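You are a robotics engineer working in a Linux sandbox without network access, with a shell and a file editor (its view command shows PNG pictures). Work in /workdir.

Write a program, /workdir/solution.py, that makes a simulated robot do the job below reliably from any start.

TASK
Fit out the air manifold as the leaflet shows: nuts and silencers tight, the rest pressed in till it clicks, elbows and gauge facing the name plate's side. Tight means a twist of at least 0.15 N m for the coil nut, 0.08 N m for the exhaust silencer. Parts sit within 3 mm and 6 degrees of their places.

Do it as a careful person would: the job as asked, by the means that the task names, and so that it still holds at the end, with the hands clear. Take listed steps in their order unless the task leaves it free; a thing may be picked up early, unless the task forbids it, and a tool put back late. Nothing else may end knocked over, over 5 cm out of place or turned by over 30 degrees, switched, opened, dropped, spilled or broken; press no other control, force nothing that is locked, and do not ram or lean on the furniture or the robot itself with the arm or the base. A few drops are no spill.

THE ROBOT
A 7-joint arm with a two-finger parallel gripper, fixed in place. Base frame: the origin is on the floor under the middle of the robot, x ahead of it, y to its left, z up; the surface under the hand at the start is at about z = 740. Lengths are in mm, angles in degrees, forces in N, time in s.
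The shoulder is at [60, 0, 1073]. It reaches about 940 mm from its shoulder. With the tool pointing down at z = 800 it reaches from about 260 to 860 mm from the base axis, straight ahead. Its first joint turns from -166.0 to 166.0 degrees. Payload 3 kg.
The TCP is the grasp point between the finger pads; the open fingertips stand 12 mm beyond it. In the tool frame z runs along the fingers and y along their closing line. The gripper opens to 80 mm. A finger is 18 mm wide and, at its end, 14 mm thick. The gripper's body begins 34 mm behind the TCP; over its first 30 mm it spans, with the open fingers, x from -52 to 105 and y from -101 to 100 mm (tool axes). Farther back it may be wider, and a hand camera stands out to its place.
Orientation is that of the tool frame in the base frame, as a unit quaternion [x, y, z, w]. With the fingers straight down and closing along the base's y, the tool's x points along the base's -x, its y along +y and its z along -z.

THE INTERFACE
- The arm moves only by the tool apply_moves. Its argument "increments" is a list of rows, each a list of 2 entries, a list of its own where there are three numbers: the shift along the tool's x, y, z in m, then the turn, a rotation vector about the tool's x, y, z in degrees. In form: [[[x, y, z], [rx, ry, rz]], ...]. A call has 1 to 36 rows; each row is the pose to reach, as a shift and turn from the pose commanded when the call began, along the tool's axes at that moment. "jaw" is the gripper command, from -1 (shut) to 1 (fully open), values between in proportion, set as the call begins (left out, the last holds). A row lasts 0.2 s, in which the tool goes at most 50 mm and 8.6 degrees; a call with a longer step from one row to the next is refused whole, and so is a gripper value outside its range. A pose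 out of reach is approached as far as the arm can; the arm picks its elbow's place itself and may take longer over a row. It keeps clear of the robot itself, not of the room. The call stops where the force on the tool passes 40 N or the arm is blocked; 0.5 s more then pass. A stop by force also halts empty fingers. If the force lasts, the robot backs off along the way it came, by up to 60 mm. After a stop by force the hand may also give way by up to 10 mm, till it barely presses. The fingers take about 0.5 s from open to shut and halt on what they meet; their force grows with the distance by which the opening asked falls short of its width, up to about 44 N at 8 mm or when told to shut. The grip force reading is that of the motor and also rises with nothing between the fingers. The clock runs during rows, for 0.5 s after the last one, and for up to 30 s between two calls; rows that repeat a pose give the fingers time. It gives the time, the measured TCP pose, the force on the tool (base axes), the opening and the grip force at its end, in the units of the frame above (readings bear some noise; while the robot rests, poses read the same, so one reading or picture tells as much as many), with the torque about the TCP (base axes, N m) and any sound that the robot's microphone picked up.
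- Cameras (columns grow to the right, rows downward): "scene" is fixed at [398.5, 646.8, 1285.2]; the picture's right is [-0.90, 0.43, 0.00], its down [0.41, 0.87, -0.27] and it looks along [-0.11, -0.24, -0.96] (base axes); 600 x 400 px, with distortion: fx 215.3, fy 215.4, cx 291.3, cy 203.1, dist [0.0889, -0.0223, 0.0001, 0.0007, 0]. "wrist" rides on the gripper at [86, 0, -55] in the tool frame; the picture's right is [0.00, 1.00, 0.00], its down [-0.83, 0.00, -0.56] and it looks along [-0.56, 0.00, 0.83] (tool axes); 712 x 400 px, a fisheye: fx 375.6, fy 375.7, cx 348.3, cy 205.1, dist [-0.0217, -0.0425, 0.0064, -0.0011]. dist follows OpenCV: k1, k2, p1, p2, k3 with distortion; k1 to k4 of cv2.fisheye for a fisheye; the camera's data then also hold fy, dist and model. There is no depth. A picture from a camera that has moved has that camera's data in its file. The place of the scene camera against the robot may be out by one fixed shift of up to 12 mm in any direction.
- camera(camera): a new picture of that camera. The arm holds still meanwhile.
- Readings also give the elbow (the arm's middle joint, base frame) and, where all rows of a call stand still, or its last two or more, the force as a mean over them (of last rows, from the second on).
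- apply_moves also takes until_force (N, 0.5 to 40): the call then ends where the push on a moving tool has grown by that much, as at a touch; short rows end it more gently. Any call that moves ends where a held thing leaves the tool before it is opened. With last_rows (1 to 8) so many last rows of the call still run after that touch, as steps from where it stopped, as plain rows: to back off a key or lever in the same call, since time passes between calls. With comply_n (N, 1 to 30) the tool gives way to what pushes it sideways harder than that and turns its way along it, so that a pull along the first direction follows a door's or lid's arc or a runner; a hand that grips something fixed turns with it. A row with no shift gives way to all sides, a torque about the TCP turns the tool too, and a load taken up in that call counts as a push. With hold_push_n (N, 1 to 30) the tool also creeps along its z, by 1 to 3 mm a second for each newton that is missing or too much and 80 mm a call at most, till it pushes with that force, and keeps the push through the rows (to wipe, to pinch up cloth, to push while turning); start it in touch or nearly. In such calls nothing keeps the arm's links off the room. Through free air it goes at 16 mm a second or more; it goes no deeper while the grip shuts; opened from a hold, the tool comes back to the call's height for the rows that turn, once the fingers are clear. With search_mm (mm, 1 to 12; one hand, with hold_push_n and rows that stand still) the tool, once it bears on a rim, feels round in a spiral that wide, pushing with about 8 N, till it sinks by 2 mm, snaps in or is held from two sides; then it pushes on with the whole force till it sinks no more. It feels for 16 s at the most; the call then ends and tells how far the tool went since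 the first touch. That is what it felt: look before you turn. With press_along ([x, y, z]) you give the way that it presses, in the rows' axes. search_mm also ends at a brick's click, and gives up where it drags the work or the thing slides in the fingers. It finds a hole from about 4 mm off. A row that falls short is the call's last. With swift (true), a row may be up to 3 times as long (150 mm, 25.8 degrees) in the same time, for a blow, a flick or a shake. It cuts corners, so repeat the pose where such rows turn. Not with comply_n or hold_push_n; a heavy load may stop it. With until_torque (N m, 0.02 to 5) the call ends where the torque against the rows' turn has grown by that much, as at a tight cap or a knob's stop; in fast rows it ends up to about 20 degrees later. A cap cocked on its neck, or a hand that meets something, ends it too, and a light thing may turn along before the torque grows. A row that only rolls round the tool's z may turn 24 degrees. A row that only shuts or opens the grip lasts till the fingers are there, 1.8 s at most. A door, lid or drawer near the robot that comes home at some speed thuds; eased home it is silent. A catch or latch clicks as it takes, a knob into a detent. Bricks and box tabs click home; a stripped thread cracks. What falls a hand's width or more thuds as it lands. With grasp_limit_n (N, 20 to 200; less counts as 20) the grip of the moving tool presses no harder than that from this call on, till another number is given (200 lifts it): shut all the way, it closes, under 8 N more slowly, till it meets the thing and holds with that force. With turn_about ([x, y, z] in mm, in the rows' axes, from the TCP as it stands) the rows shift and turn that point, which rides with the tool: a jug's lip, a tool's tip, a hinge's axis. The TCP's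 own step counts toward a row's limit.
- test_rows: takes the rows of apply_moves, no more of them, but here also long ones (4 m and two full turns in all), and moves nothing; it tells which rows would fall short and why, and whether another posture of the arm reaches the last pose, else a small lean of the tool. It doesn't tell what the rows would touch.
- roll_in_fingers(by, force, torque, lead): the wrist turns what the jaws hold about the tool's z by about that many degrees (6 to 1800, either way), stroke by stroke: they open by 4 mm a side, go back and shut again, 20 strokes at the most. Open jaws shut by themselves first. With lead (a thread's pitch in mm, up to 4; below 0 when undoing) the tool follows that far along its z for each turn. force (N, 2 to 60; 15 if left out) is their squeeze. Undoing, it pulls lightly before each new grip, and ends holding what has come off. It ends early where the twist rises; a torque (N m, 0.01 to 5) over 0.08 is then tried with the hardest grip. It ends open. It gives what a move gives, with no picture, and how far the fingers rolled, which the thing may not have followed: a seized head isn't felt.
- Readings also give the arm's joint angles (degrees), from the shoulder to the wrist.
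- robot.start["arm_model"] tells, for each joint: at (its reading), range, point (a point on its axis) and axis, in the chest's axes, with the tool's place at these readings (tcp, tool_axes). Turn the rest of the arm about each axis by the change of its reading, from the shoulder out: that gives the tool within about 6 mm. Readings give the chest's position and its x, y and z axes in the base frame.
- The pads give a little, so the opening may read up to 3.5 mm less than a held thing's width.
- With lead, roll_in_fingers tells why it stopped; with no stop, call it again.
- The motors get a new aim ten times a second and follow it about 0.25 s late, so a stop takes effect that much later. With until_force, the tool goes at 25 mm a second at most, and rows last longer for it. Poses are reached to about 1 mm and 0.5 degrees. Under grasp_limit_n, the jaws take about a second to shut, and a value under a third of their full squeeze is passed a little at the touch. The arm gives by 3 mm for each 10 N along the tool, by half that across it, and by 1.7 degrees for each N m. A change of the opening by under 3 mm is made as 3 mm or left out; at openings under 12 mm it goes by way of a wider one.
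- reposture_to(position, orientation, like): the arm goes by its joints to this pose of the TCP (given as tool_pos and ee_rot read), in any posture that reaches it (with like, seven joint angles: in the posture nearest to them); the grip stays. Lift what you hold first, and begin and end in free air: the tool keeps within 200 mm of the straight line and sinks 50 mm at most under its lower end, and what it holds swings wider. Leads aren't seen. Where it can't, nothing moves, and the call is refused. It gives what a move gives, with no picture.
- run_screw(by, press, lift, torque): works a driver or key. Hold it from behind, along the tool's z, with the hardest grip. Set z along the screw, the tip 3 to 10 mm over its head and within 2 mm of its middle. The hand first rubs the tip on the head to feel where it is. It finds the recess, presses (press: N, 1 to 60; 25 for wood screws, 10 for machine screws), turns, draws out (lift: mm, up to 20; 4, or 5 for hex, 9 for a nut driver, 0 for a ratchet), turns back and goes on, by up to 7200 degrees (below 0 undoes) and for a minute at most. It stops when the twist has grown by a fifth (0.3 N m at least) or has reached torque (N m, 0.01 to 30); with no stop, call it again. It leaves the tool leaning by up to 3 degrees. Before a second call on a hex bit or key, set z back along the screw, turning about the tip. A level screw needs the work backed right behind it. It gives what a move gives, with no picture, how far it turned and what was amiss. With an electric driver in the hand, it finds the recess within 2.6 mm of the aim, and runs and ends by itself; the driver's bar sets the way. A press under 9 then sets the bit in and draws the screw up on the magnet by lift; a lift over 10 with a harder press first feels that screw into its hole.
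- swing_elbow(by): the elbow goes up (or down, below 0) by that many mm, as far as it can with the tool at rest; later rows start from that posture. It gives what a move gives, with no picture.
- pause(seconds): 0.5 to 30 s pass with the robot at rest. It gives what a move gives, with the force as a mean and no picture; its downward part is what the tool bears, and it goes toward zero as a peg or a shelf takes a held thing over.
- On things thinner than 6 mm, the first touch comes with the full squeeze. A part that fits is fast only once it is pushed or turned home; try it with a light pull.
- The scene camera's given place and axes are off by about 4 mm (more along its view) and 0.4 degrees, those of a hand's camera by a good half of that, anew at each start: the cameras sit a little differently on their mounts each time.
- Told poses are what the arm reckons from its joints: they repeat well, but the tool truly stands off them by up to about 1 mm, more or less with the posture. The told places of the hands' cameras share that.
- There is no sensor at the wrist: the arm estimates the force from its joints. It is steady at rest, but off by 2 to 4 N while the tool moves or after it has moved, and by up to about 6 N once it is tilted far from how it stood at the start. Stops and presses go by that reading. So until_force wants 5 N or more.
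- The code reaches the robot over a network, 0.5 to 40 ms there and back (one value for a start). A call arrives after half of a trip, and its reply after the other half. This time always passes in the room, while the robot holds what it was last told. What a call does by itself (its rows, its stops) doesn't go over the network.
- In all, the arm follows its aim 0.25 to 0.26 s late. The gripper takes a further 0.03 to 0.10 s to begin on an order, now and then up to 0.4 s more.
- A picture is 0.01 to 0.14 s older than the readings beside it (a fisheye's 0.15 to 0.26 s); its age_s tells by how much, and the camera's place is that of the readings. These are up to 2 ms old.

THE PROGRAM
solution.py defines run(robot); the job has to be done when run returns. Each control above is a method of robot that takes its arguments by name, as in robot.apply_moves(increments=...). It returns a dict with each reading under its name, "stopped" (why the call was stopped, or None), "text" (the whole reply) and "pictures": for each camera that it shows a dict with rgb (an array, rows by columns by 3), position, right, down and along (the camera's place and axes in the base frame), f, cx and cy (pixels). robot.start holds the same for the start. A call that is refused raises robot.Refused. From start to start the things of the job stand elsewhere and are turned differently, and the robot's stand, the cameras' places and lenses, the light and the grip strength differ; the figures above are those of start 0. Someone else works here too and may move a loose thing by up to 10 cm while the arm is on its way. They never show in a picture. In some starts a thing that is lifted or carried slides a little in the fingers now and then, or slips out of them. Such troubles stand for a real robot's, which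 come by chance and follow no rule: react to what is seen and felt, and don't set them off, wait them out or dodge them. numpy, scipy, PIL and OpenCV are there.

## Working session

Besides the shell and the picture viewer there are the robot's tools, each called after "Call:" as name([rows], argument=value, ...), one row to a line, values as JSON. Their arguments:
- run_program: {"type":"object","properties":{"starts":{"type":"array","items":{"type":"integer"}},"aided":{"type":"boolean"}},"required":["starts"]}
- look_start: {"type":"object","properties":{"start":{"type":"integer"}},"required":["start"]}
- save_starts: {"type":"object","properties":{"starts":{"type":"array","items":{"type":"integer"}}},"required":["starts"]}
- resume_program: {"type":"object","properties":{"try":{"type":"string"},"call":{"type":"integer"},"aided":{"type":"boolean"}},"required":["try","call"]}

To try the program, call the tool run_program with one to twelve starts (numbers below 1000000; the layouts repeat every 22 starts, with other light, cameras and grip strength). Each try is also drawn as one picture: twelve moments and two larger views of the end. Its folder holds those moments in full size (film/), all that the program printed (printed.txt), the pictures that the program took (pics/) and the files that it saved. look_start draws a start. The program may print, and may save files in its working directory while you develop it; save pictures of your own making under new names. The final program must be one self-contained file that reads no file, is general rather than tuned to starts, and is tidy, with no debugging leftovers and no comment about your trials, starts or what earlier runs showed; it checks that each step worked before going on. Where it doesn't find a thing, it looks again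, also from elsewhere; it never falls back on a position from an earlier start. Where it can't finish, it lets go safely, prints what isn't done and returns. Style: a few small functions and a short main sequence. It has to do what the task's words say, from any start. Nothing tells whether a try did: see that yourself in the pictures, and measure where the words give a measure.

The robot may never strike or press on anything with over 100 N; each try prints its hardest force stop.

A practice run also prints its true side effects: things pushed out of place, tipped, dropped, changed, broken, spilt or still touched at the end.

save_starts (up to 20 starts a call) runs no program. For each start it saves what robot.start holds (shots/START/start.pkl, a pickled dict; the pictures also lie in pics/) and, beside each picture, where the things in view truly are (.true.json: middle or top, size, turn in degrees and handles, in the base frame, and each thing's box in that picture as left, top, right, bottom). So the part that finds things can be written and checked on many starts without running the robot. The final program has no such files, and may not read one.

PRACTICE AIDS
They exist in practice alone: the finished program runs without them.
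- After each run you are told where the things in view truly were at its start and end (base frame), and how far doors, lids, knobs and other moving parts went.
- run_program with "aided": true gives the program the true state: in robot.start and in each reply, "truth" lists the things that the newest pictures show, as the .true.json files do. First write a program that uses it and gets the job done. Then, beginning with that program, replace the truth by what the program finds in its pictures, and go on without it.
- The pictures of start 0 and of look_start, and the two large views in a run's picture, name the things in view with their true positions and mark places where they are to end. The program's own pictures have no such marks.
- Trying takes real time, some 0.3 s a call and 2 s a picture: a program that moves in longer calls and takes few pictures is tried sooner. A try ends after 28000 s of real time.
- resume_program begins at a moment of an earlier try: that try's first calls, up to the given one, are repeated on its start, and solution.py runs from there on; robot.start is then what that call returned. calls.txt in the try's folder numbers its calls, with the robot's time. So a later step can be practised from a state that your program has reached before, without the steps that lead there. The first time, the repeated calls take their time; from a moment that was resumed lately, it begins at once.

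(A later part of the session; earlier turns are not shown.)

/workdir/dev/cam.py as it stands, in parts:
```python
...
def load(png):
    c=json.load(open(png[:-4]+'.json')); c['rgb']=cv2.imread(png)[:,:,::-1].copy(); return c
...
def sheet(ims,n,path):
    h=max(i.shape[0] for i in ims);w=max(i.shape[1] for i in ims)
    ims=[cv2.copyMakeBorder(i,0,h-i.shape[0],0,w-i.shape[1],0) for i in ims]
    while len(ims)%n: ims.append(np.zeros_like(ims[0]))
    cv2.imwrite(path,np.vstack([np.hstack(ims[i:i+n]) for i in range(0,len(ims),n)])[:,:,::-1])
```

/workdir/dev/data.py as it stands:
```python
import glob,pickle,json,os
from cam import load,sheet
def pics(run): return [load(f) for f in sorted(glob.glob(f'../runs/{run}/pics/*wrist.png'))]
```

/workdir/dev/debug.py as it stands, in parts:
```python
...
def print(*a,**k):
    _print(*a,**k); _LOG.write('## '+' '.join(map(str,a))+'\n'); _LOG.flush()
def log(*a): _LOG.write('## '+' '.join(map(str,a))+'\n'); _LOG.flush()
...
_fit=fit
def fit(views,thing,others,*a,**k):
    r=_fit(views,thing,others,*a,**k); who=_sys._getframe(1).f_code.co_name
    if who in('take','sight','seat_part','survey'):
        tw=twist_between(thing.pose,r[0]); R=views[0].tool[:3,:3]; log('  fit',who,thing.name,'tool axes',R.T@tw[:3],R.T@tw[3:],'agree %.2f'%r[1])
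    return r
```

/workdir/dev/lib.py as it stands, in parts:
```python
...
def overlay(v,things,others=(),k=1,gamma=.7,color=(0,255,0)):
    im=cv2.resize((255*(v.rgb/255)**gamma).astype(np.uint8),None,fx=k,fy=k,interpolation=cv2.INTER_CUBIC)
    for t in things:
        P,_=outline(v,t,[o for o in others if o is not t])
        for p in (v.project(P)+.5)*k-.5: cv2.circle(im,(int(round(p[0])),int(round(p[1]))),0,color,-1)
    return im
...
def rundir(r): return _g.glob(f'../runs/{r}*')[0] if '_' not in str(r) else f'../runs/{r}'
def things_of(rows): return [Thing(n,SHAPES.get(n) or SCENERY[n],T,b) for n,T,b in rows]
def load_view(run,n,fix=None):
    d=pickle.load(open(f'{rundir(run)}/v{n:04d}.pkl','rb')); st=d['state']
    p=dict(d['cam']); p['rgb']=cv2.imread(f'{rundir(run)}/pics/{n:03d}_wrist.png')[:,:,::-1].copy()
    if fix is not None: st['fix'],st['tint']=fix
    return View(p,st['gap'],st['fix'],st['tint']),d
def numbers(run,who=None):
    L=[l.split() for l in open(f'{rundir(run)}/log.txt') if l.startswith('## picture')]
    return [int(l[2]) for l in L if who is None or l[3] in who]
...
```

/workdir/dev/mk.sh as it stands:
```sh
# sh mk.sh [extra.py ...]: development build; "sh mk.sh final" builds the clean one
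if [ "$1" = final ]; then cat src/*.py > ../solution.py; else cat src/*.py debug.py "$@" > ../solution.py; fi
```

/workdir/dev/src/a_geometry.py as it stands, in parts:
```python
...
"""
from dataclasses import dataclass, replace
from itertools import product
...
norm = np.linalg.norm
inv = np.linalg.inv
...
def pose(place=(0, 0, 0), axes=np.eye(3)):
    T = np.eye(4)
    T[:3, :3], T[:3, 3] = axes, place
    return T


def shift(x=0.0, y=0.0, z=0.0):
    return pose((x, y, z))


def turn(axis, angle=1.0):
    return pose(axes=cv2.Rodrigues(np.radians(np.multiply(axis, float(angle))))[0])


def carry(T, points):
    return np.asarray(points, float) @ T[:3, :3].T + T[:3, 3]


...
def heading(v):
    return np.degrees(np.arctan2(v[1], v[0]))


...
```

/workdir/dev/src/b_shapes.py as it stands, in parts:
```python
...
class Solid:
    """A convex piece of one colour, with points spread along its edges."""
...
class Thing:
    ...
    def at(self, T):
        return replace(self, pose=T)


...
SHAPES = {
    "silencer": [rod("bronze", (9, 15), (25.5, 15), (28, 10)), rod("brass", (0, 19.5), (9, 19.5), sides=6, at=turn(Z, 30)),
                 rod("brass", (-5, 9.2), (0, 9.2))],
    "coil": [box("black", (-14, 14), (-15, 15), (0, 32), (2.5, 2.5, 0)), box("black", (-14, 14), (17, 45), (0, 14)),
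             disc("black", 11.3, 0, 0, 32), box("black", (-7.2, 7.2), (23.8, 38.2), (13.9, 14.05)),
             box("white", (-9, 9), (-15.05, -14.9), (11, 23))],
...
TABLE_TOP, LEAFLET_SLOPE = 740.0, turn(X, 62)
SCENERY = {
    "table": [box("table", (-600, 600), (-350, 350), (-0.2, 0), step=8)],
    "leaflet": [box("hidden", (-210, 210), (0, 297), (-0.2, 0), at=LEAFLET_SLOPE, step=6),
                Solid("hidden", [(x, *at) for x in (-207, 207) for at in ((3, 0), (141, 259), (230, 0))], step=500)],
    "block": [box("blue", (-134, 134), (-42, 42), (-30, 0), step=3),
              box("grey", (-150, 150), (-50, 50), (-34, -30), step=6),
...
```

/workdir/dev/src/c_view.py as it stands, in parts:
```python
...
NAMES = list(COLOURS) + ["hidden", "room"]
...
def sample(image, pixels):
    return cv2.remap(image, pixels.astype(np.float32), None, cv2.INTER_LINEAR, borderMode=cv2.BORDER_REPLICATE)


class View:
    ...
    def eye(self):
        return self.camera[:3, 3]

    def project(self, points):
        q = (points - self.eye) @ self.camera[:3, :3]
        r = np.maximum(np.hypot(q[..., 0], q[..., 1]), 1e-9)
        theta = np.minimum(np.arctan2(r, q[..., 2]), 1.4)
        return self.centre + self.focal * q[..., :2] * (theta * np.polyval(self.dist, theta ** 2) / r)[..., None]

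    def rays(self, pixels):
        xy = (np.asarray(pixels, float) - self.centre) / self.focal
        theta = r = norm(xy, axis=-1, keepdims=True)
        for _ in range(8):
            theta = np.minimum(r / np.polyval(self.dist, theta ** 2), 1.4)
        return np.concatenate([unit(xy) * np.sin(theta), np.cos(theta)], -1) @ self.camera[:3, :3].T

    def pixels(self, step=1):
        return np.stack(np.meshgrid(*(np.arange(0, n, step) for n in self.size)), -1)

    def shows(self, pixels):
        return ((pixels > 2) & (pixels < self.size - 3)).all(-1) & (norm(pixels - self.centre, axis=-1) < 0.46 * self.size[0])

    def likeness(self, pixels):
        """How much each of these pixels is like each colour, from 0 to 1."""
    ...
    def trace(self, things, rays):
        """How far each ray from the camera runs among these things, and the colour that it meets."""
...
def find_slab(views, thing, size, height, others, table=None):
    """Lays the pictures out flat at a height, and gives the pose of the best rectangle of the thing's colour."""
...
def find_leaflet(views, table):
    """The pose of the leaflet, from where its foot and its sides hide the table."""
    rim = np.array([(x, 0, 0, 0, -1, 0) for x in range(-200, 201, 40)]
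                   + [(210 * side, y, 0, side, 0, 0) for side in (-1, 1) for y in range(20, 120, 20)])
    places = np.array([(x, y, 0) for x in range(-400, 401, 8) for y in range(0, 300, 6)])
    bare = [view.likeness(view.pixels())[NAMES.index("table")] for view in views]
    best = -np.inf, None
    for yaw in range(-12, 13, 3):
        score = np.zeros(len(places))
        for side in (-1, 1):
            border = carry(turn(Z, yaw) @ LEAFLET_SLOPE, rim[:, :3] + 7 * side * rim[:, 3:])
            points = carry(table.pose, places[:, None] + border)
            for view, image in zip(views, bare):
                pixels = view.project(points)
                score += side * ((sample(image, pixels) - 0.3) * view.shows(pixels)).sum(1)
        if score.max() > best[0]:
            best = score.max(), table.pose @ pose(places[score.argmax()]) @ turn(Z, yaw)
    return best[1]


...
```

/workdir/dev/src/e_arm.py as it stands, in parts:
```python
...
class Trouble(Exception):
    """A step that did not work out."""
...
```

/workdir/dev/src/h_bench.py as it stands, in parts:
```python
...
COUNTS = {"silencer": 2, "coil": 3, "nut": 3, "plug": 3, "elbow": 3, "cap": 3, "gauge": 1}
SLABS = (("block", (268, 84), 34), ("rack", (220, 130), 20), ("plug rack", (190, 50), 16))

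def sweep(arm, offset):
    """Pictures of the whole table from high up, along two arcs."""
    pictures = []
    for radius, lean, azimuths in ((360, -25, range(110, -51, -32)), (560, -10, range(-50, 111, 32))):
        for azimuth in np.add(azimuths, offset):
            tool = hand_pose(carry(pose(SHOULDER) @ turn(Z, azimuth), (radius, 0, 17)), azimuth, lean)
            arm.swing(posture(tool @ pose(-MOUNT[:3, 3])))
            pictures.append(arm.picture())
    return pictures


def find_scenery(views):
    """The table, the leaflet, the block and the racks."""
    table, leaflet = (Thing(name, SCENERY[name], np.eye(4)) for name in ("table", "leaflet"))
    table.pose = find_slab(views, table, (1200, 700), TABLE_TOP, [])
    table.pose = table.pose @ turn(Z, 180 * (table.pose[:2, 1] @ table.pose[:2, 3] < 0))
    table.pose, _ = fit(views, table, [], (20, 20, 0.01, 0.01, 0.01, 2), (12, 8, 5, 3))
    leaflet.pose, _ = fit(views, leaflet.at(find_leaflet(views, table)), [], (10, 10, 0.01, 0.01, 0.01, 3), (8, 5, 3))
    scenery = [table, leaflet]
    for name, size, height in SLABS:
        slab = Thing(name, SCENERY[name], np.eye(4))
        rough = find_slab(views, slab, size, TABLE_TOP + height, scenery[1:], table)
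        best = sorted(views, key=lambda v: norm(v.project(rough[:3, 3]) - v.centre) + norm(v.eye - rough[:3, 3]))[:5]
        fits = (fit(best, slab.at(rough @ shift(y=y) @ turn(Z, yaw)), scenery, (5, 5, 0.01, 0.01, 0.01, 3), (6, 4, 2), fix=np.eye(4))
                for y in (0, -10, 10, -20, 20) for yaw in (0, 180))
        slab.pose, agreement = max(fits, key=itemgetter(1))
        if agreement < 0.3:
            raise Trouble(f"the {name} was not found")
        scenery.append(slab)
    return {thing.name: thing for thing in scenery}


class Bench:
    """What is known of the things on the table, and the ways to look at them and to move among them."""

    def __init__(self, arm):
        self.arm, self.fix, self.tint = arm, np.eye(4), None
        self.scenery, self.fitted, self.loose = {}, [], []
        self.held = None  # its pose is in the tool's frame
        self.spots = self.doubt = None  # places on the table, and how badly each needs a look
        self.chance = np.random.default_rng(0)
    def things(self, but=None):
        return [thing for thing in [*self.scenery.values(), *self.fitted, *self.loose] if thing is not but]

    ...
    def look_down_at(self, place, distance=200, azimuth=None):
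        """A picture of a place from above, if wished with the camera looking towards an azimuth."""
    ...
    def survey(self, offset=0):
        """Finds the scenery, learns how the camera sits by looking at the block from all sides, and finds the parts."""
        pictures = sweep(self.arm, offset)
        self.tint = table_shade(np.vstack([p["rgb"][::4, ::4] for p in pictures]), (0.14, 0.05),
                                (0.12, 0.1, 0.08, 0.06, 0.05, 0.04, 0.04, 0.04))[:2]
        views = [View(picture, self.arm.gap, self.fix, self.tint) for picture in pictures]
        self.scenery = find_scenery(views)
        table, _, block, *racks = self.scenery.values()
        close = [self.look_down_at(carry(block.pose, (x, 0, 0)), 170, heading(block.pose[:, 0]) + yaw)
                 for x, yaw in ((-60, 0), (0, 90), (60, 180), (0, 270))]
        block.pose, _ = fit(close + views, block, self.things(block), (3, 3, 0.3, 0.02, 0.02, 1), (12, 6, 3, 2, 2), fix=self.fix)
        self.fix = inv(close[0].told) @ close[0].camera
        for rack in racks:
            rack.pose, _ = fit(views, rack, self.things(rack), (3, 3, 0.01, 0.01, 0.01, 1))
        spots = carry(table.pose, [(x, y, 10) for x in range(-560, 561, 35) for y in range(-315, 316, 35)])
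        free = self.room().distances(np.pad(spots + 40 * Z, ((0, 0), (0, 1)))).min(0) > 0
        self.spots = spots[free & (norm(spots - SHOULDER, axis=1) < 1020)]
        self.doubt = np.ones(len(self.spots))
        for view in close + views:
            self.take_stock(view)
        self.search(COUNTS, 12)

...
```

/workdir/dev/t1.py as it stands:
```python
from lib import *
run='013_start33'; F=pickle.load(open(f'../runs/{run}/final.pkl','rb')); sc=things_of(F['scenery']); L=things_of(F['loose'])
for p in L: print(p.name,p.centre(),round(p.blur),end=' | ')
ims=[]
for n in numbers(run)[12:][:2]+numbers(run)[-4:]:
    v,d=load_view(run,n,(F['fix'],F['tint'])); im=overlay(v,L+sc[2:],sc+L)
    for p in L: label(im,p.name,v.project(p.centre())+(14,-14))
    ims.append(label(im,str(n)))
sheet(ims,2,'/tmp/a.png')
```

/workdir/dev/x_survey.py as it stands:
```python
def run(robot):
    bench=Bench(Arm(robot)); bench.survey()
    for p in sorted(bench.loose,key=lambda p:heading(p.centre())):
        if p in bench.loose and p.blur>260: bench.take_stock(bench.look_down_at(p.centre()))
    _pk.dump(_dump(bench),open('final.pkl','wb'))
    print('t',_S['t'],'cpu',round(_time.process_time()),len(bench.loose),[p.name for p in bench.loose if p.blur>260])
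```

View /tmp/a.png

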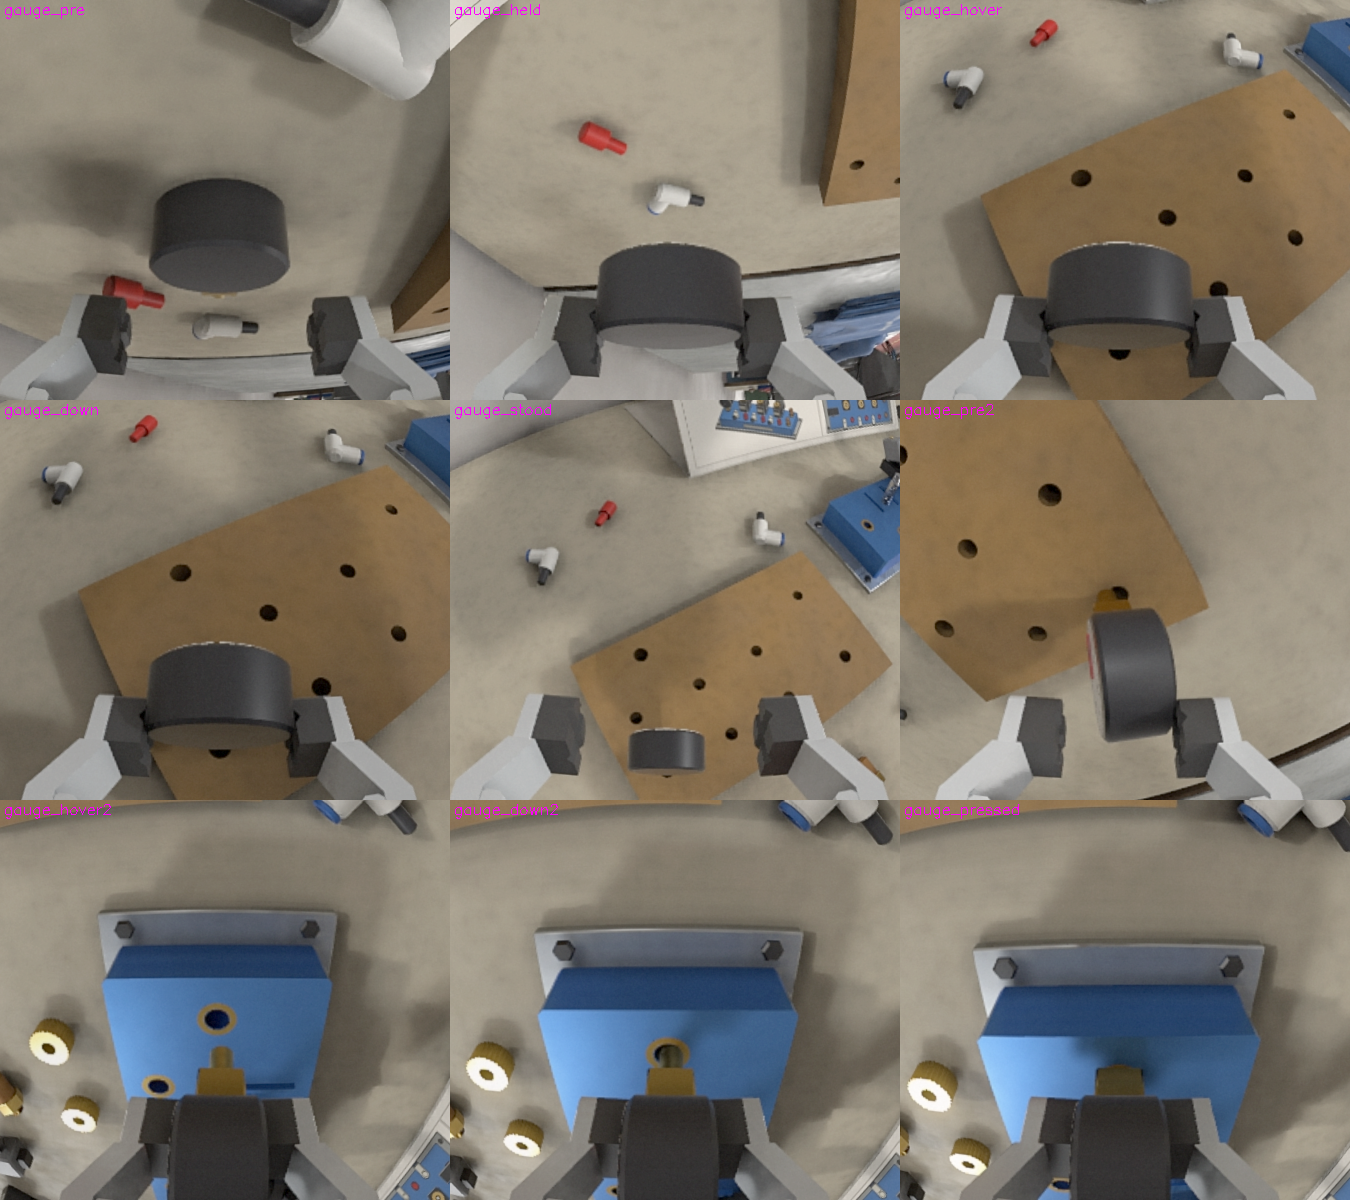

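```bash
cd /workdir/dev; python3 - <<'E'
s=open('lib.py').read()
s=s.replace("""cv2.imread(f'{rundir(run)}/pics/{n:03d}_wrist.png')""","""cv2.imread(sorted(_g.glob(f'{rundir(run)}/pics/*_wrist.png'),key=lambda f:int(f.split('/')[-1].split('_')[0]))[-len(numbers(run)):][numbers(run).index(n)])""")
open('lib.py','w').write(s)
E
sed -i 's/numbers(run)\[12:\]\[:2\]+numbers(run)\[-4:\]/[40,51,67,73,76,79]/' t1.py; python3 t1.py >/dev/null
```

```text
(no output)
```

View /tmp/a.png

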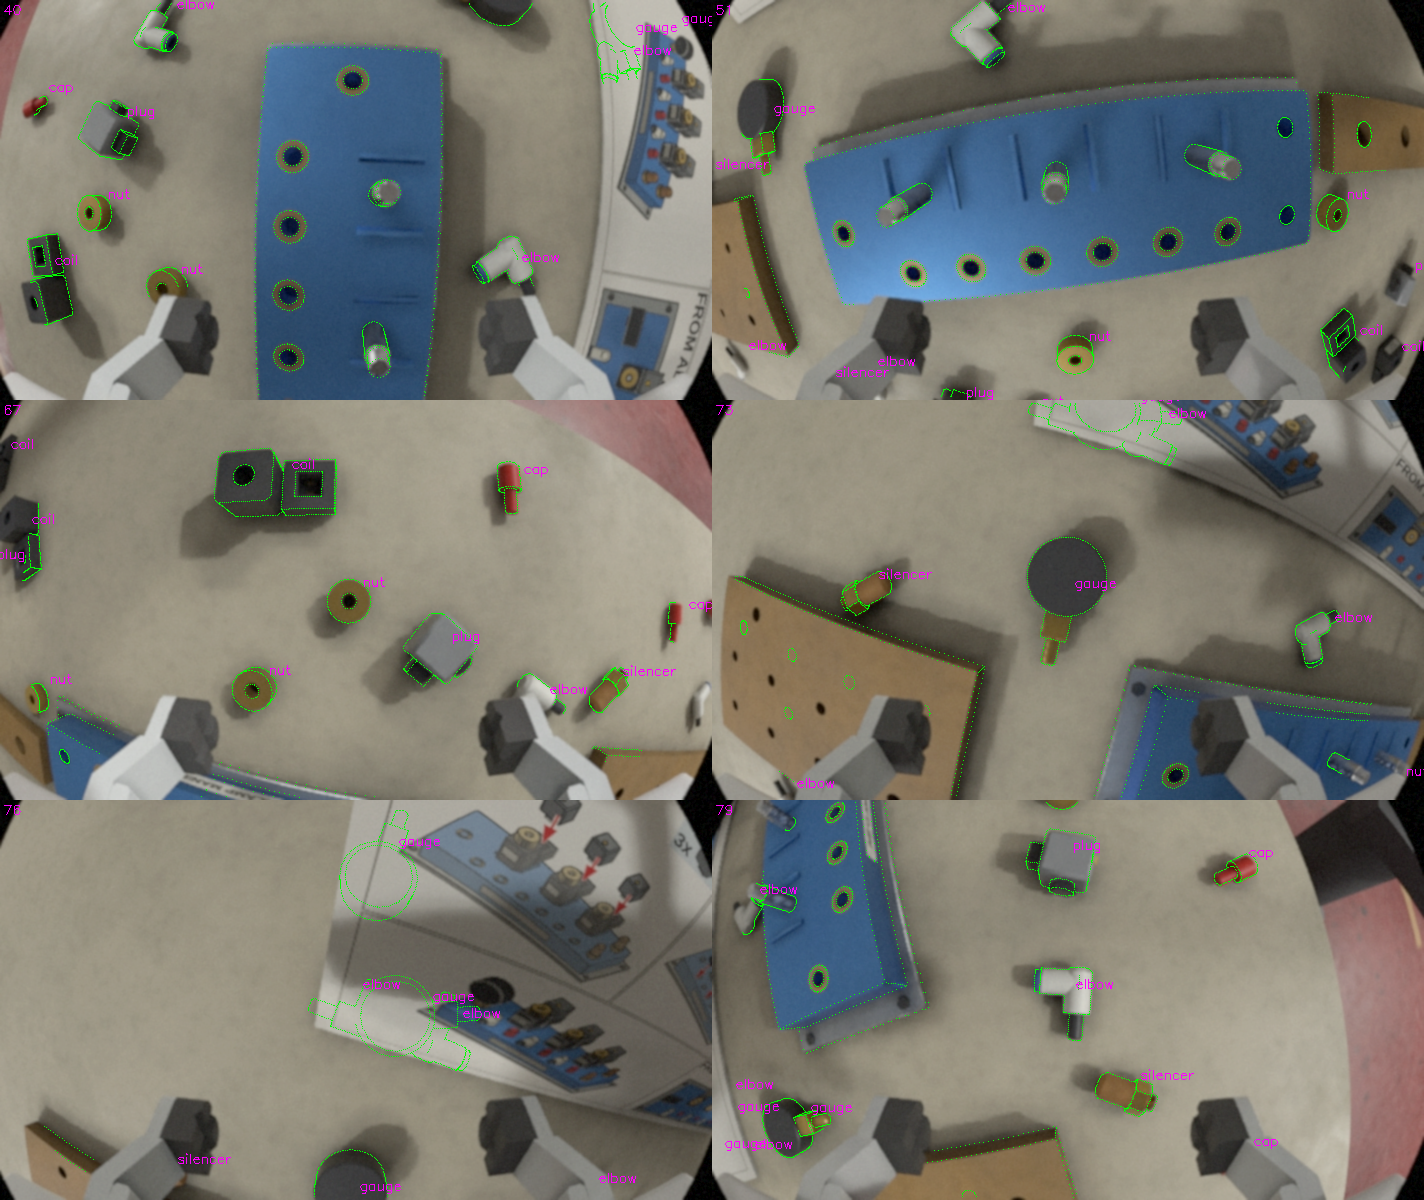

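```bash
cd /workdir/dev; cat > t1.py <<'E'
from lib import *
run='013_start33'; F=pickle.load(open(f'../runs/{run}/final.pkl','rb')); sc=things_of(F['scenery'])
V=[load_view(run,n,(F['fix'],F['tint']))[0] for n in numbers(run)[:12]]
L=inv(sc[0].pose)@sc[1].pose; print(L[:3,3],heading(L[:,0])); L=inv(sc[0].pose)@find_leaflet(V,sc[0]); print(L[:3,3],heading(L[:,0]))
for a in (0,180): print(fit(V,sc[3].at(sc[3].pose@turn(Z,a)),sc[:3],(3,3,.01,.01,.01,1))[1])
sheet([overlay(V[k],sc,sc,color=(255,0,255)) for k in (1,2,8,9,10,11)],2,'/tmp/a.png')
E
python3 t1.py
```

```text
[ 92.8 130.3   0. ] -2.2663726223385474
[ 16. 132.   0.] -3.0000000000000013
0.2992154589954641
0.5806471805906416
```

View /tmp/a.png

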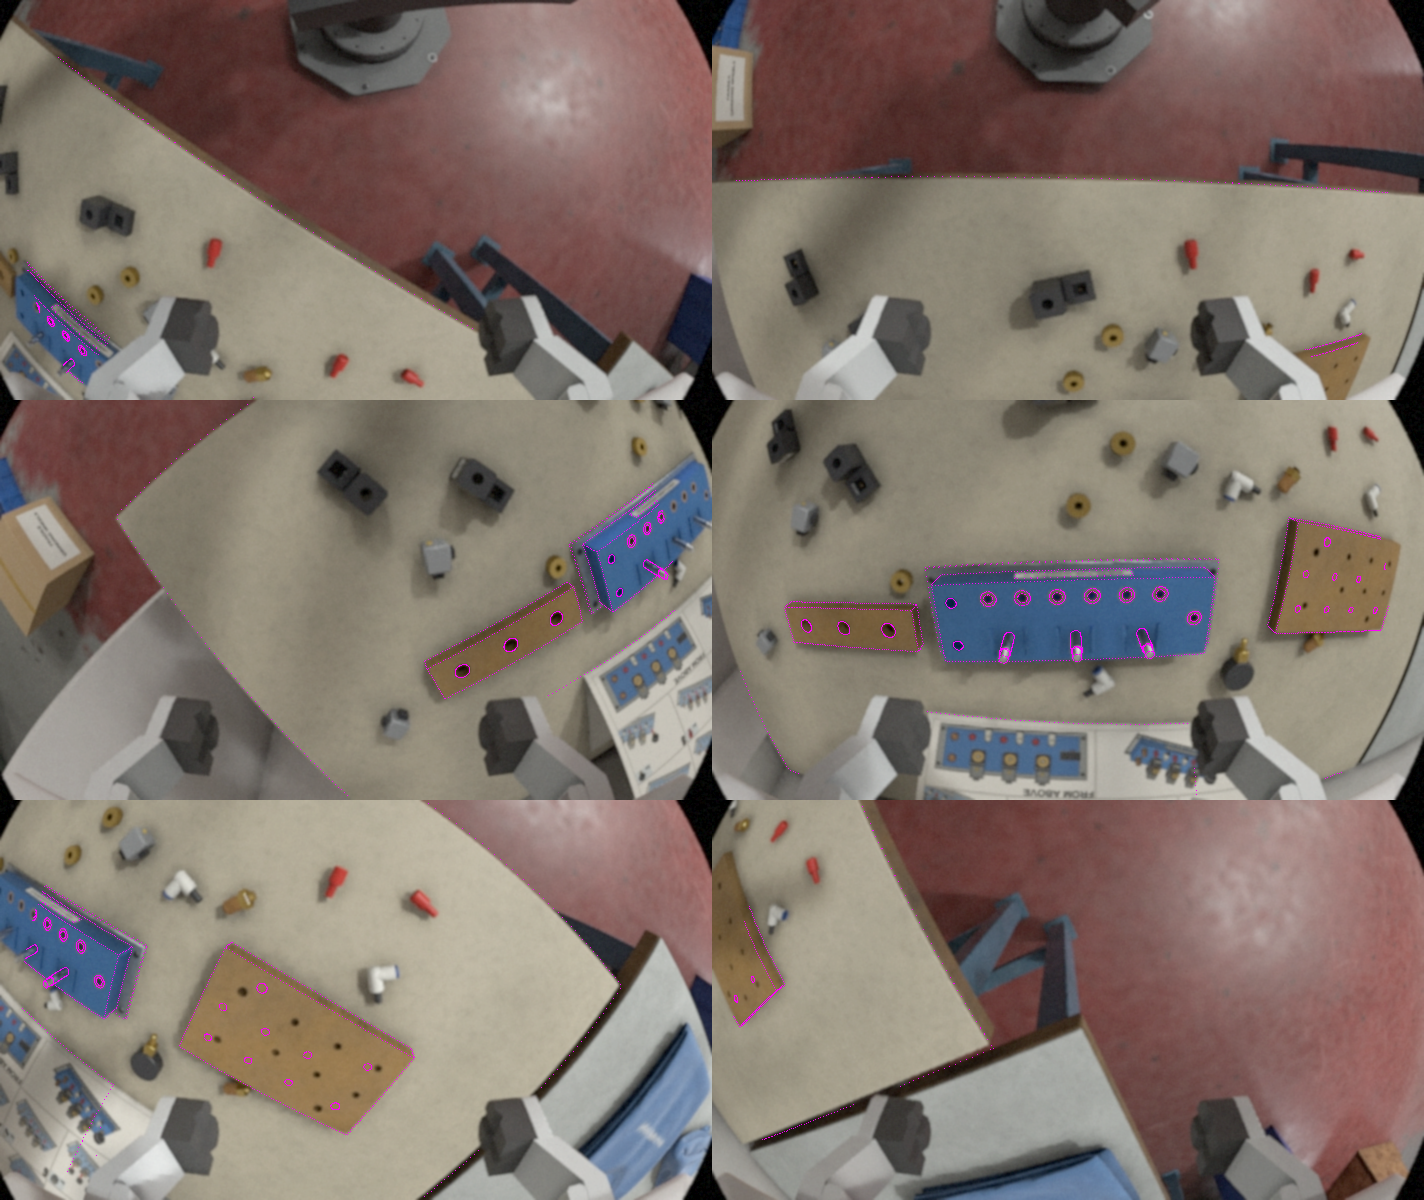

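```bash
cd /workdir/dev; python3 - <<'E'
s=open('src/b_shapes.py').read()
s=s.replace(''', step=6),
                Solid("hidden", [(x, *at) for x in (-207, 207) for at in ((3, 0), (141, 259), (230, 0))], step=500)],''',''', step=6)],
    "leaflet's room": [Solid("hidden", [(x, *at) for x in (-216, 216) for at in ((-5, 0), (138, 269), (240, 0))], step=500)],''')
open('src/b_shapes.py','w').write(s)

s=open('src/c_view.py').read()
s=s.replace('''    bare = [view.likeness(view.pixels())[NAMES.index("table")] for view in views]
''','''    bare = [(view.likeness(view.pixels(2))[NAMES.index("table")] - 0.3) * np.isinf(view.trace([], view.rays(view.pixels(2)))[0])
            for view in views]
''').replace("((sample(image, pixels) - 0.3) * view.shows(pixels))","(sample(image, pixels / 2) * view.shows(pixels))")
open('src/c_view.py','w').write(s)

s=open('src/h_bench.py').read()
s=s.replace('''SLABS = (("block", (268, 84), 34), ("rack", (220, 130), 20), ("plug rack", (190, 50), 16))''','''SLABS = {"block": ((268, 84), 34), "rack": ((220, 130), 20), "plug rack": ((190, 50), 16)}''')
s=s.replace("((360, -25, range(110, -51, -32)), (560, -10, range(-50, 111, 32)))","((400, -20, range(110, -51, -32)), (560, 0, range(-45, 112, 26)))").replace("(radius, 0, 17)","(radius, 0, 30)")
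a=s.index('def find_scenery'); b=s.index('class Bench')
s=s[:a]+'''def find_table(views):
    """The table, with its y pointing away from the robot, and the room that the leaflet takes on it."""
    table, sheet = (Thing(name, SCENERY[name], np.eye(4)) for name in ("table", "leaflet"))
    table.pose = find_slab(views, table, (1200, 700), TABLE_TOP, [])
    table.pose = table.pose @ turn(Z, 180 * (table.pose[:2, 1] @ table.pose[:2, 3] < 0))
    table.pose, _ = fit(views, table, [], (20, 20, 0.01, 0.01, 0.01, 2), (12, 8, 5, 3))
    sheet.pose, agreement = fit(views, sheet.at(find_leaflet(views, table)), [], (10, 10, 0.01, 0.01, 0.01, 3), (8, 5, 3))
    if agreement < 0.1:
        raise Trouble("the leaflet was not found")
    return {"table": table, "leaflet": replace(sheet, solids=SCENERY["leaflet's room"])}


def find_fixture(views, name, scenery):
    """The block or a rack, found by its colour and turned the right way round by its holes."""
    slab, (size, height), others = Thing(name, SCENERY[name], np.eye(4)), SLABS[name], list(scenery.values())
    rough = find_slab(views, slab, size, TABLE_TOP + height, others[1:], scenery["table"])
    best = sorted(map(copy, views), key=lambda v: norm(v.project(rough[:3, 3]) - v.centre) + norm(v.eye - rough[:3, 3]))[:5]
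    fix = inv(best[0].told) @ best[0].camera if name == "block" else None
    fits = [fit(best, slab.at(rough @ shift(y=y) @ turn(Z, yaw)), others, (5, 5, 0.01, 0.01, 0.01, 3), (8, 5, 3, 2), fix=fix)
            for y in (0, -10, 10, -20, 20) for yaw in (0, 180)]
    slab.pose, agreement = max(fits, key=itemgetter(1))
    if agreement < 0.3:
        raise Trouble(f"the {name} was not found")
    return slab


'''+s[b:]
a=s.index('        self.scenery = find_scenery'); b=s.index('        spots = carry(table.pose')
s=s[:a]+'''        self.scenery = find_table(views)
        block = self.scenery["block"] = find_fixture(views, "block", self.scenery)
        close = [self.look_down_at(carry(block.pose, (x, 0, 0)), 170, heading(block.pose[:, 0]) + yaw)
                 for x, yaw in ((-60, 0), (0, 90), (60, 180), (0, 270))]
        block.pose, _ = fit(close + views, block, self.things(block), (3, 3, 0.3, 0.02, 0.02, 1), (12, 6, 3, 2, 2), fix=self.fix)
        self.fix = inv(close[0].told) @ close[0].camera
        for name in ("rack", "plug rack"):
            self.scenery[name] = find_fixture(views, name, self.scenery)
'''+s[b:].replace("carry(table.pose, [(x, y, 10)",'carry(self.scenery["table"].pose, [(x, y, 10)')
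open('src/h_bench.py','w').write(s)
s=open('src/a_geometry.py').read()
s=s.replace("from dataclasses","from copy import copy\nfrom dataclasses")
open('src/a_geometry.py','w').write(s)
s=open('debug.py').read()
s=s.replace("if who in('take','sight','seat_part','survey'):","if who in('take','sight','seat_part','survey','find_table'):")
s+='''
_ff=find_fixture
def find_fixture(views,name,scenery):
    r=_ff(views,name,scenery); L=inv(scenery['table'].pose); log(name,(L@r.pose)[:2,3],round(heading((L@r.pose)[:,0]),1),'leaflet',(L@scenery['leaflet'].pose)[:2,3],'agree',[round(_fit(views,r.at(r.pose@turn(Z,a)),list(scenery.values()),(1,1,.01,.01,.01,1),(2,))[1],2) for a in (0,180)])
    return r
'''
open('debug.py','w').write(s)
s=open('lib.py').read()
s=s.replace("Thing(n,SHAPES.get(n) or SCENERY[n],T,b)","Thing(n,SHAPES.get(n) or SCENERY[\"leaflet's room\" if n=='leaflet' else n],T,b)")
open('lib.py','w').write(s)
E
cat > t1.py <<'E'
from lib import *
run='013_start33'; F=pickle.load(open(f'../runs/{run}/final.pkl','rb'))
V=[load_view(run,n,(np.eye(4),F['tint']))[0] for n in numbers(run)[:12]]
sc=find_table(V); print((inv(sc['table'].pose)@sc['leaflet'].pose)[:3,3])
for n in SLABS: sc[n]=find_fixture(V,n,sc); print(heading(sc[n].pose[:,0]))
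E
python3 t1.py; sh mk.sh x_survey.py
```

```text
[  5.8 133.7   0. ]
-42.12365236022116
-45.0849299781871
-44.97022893768345
```

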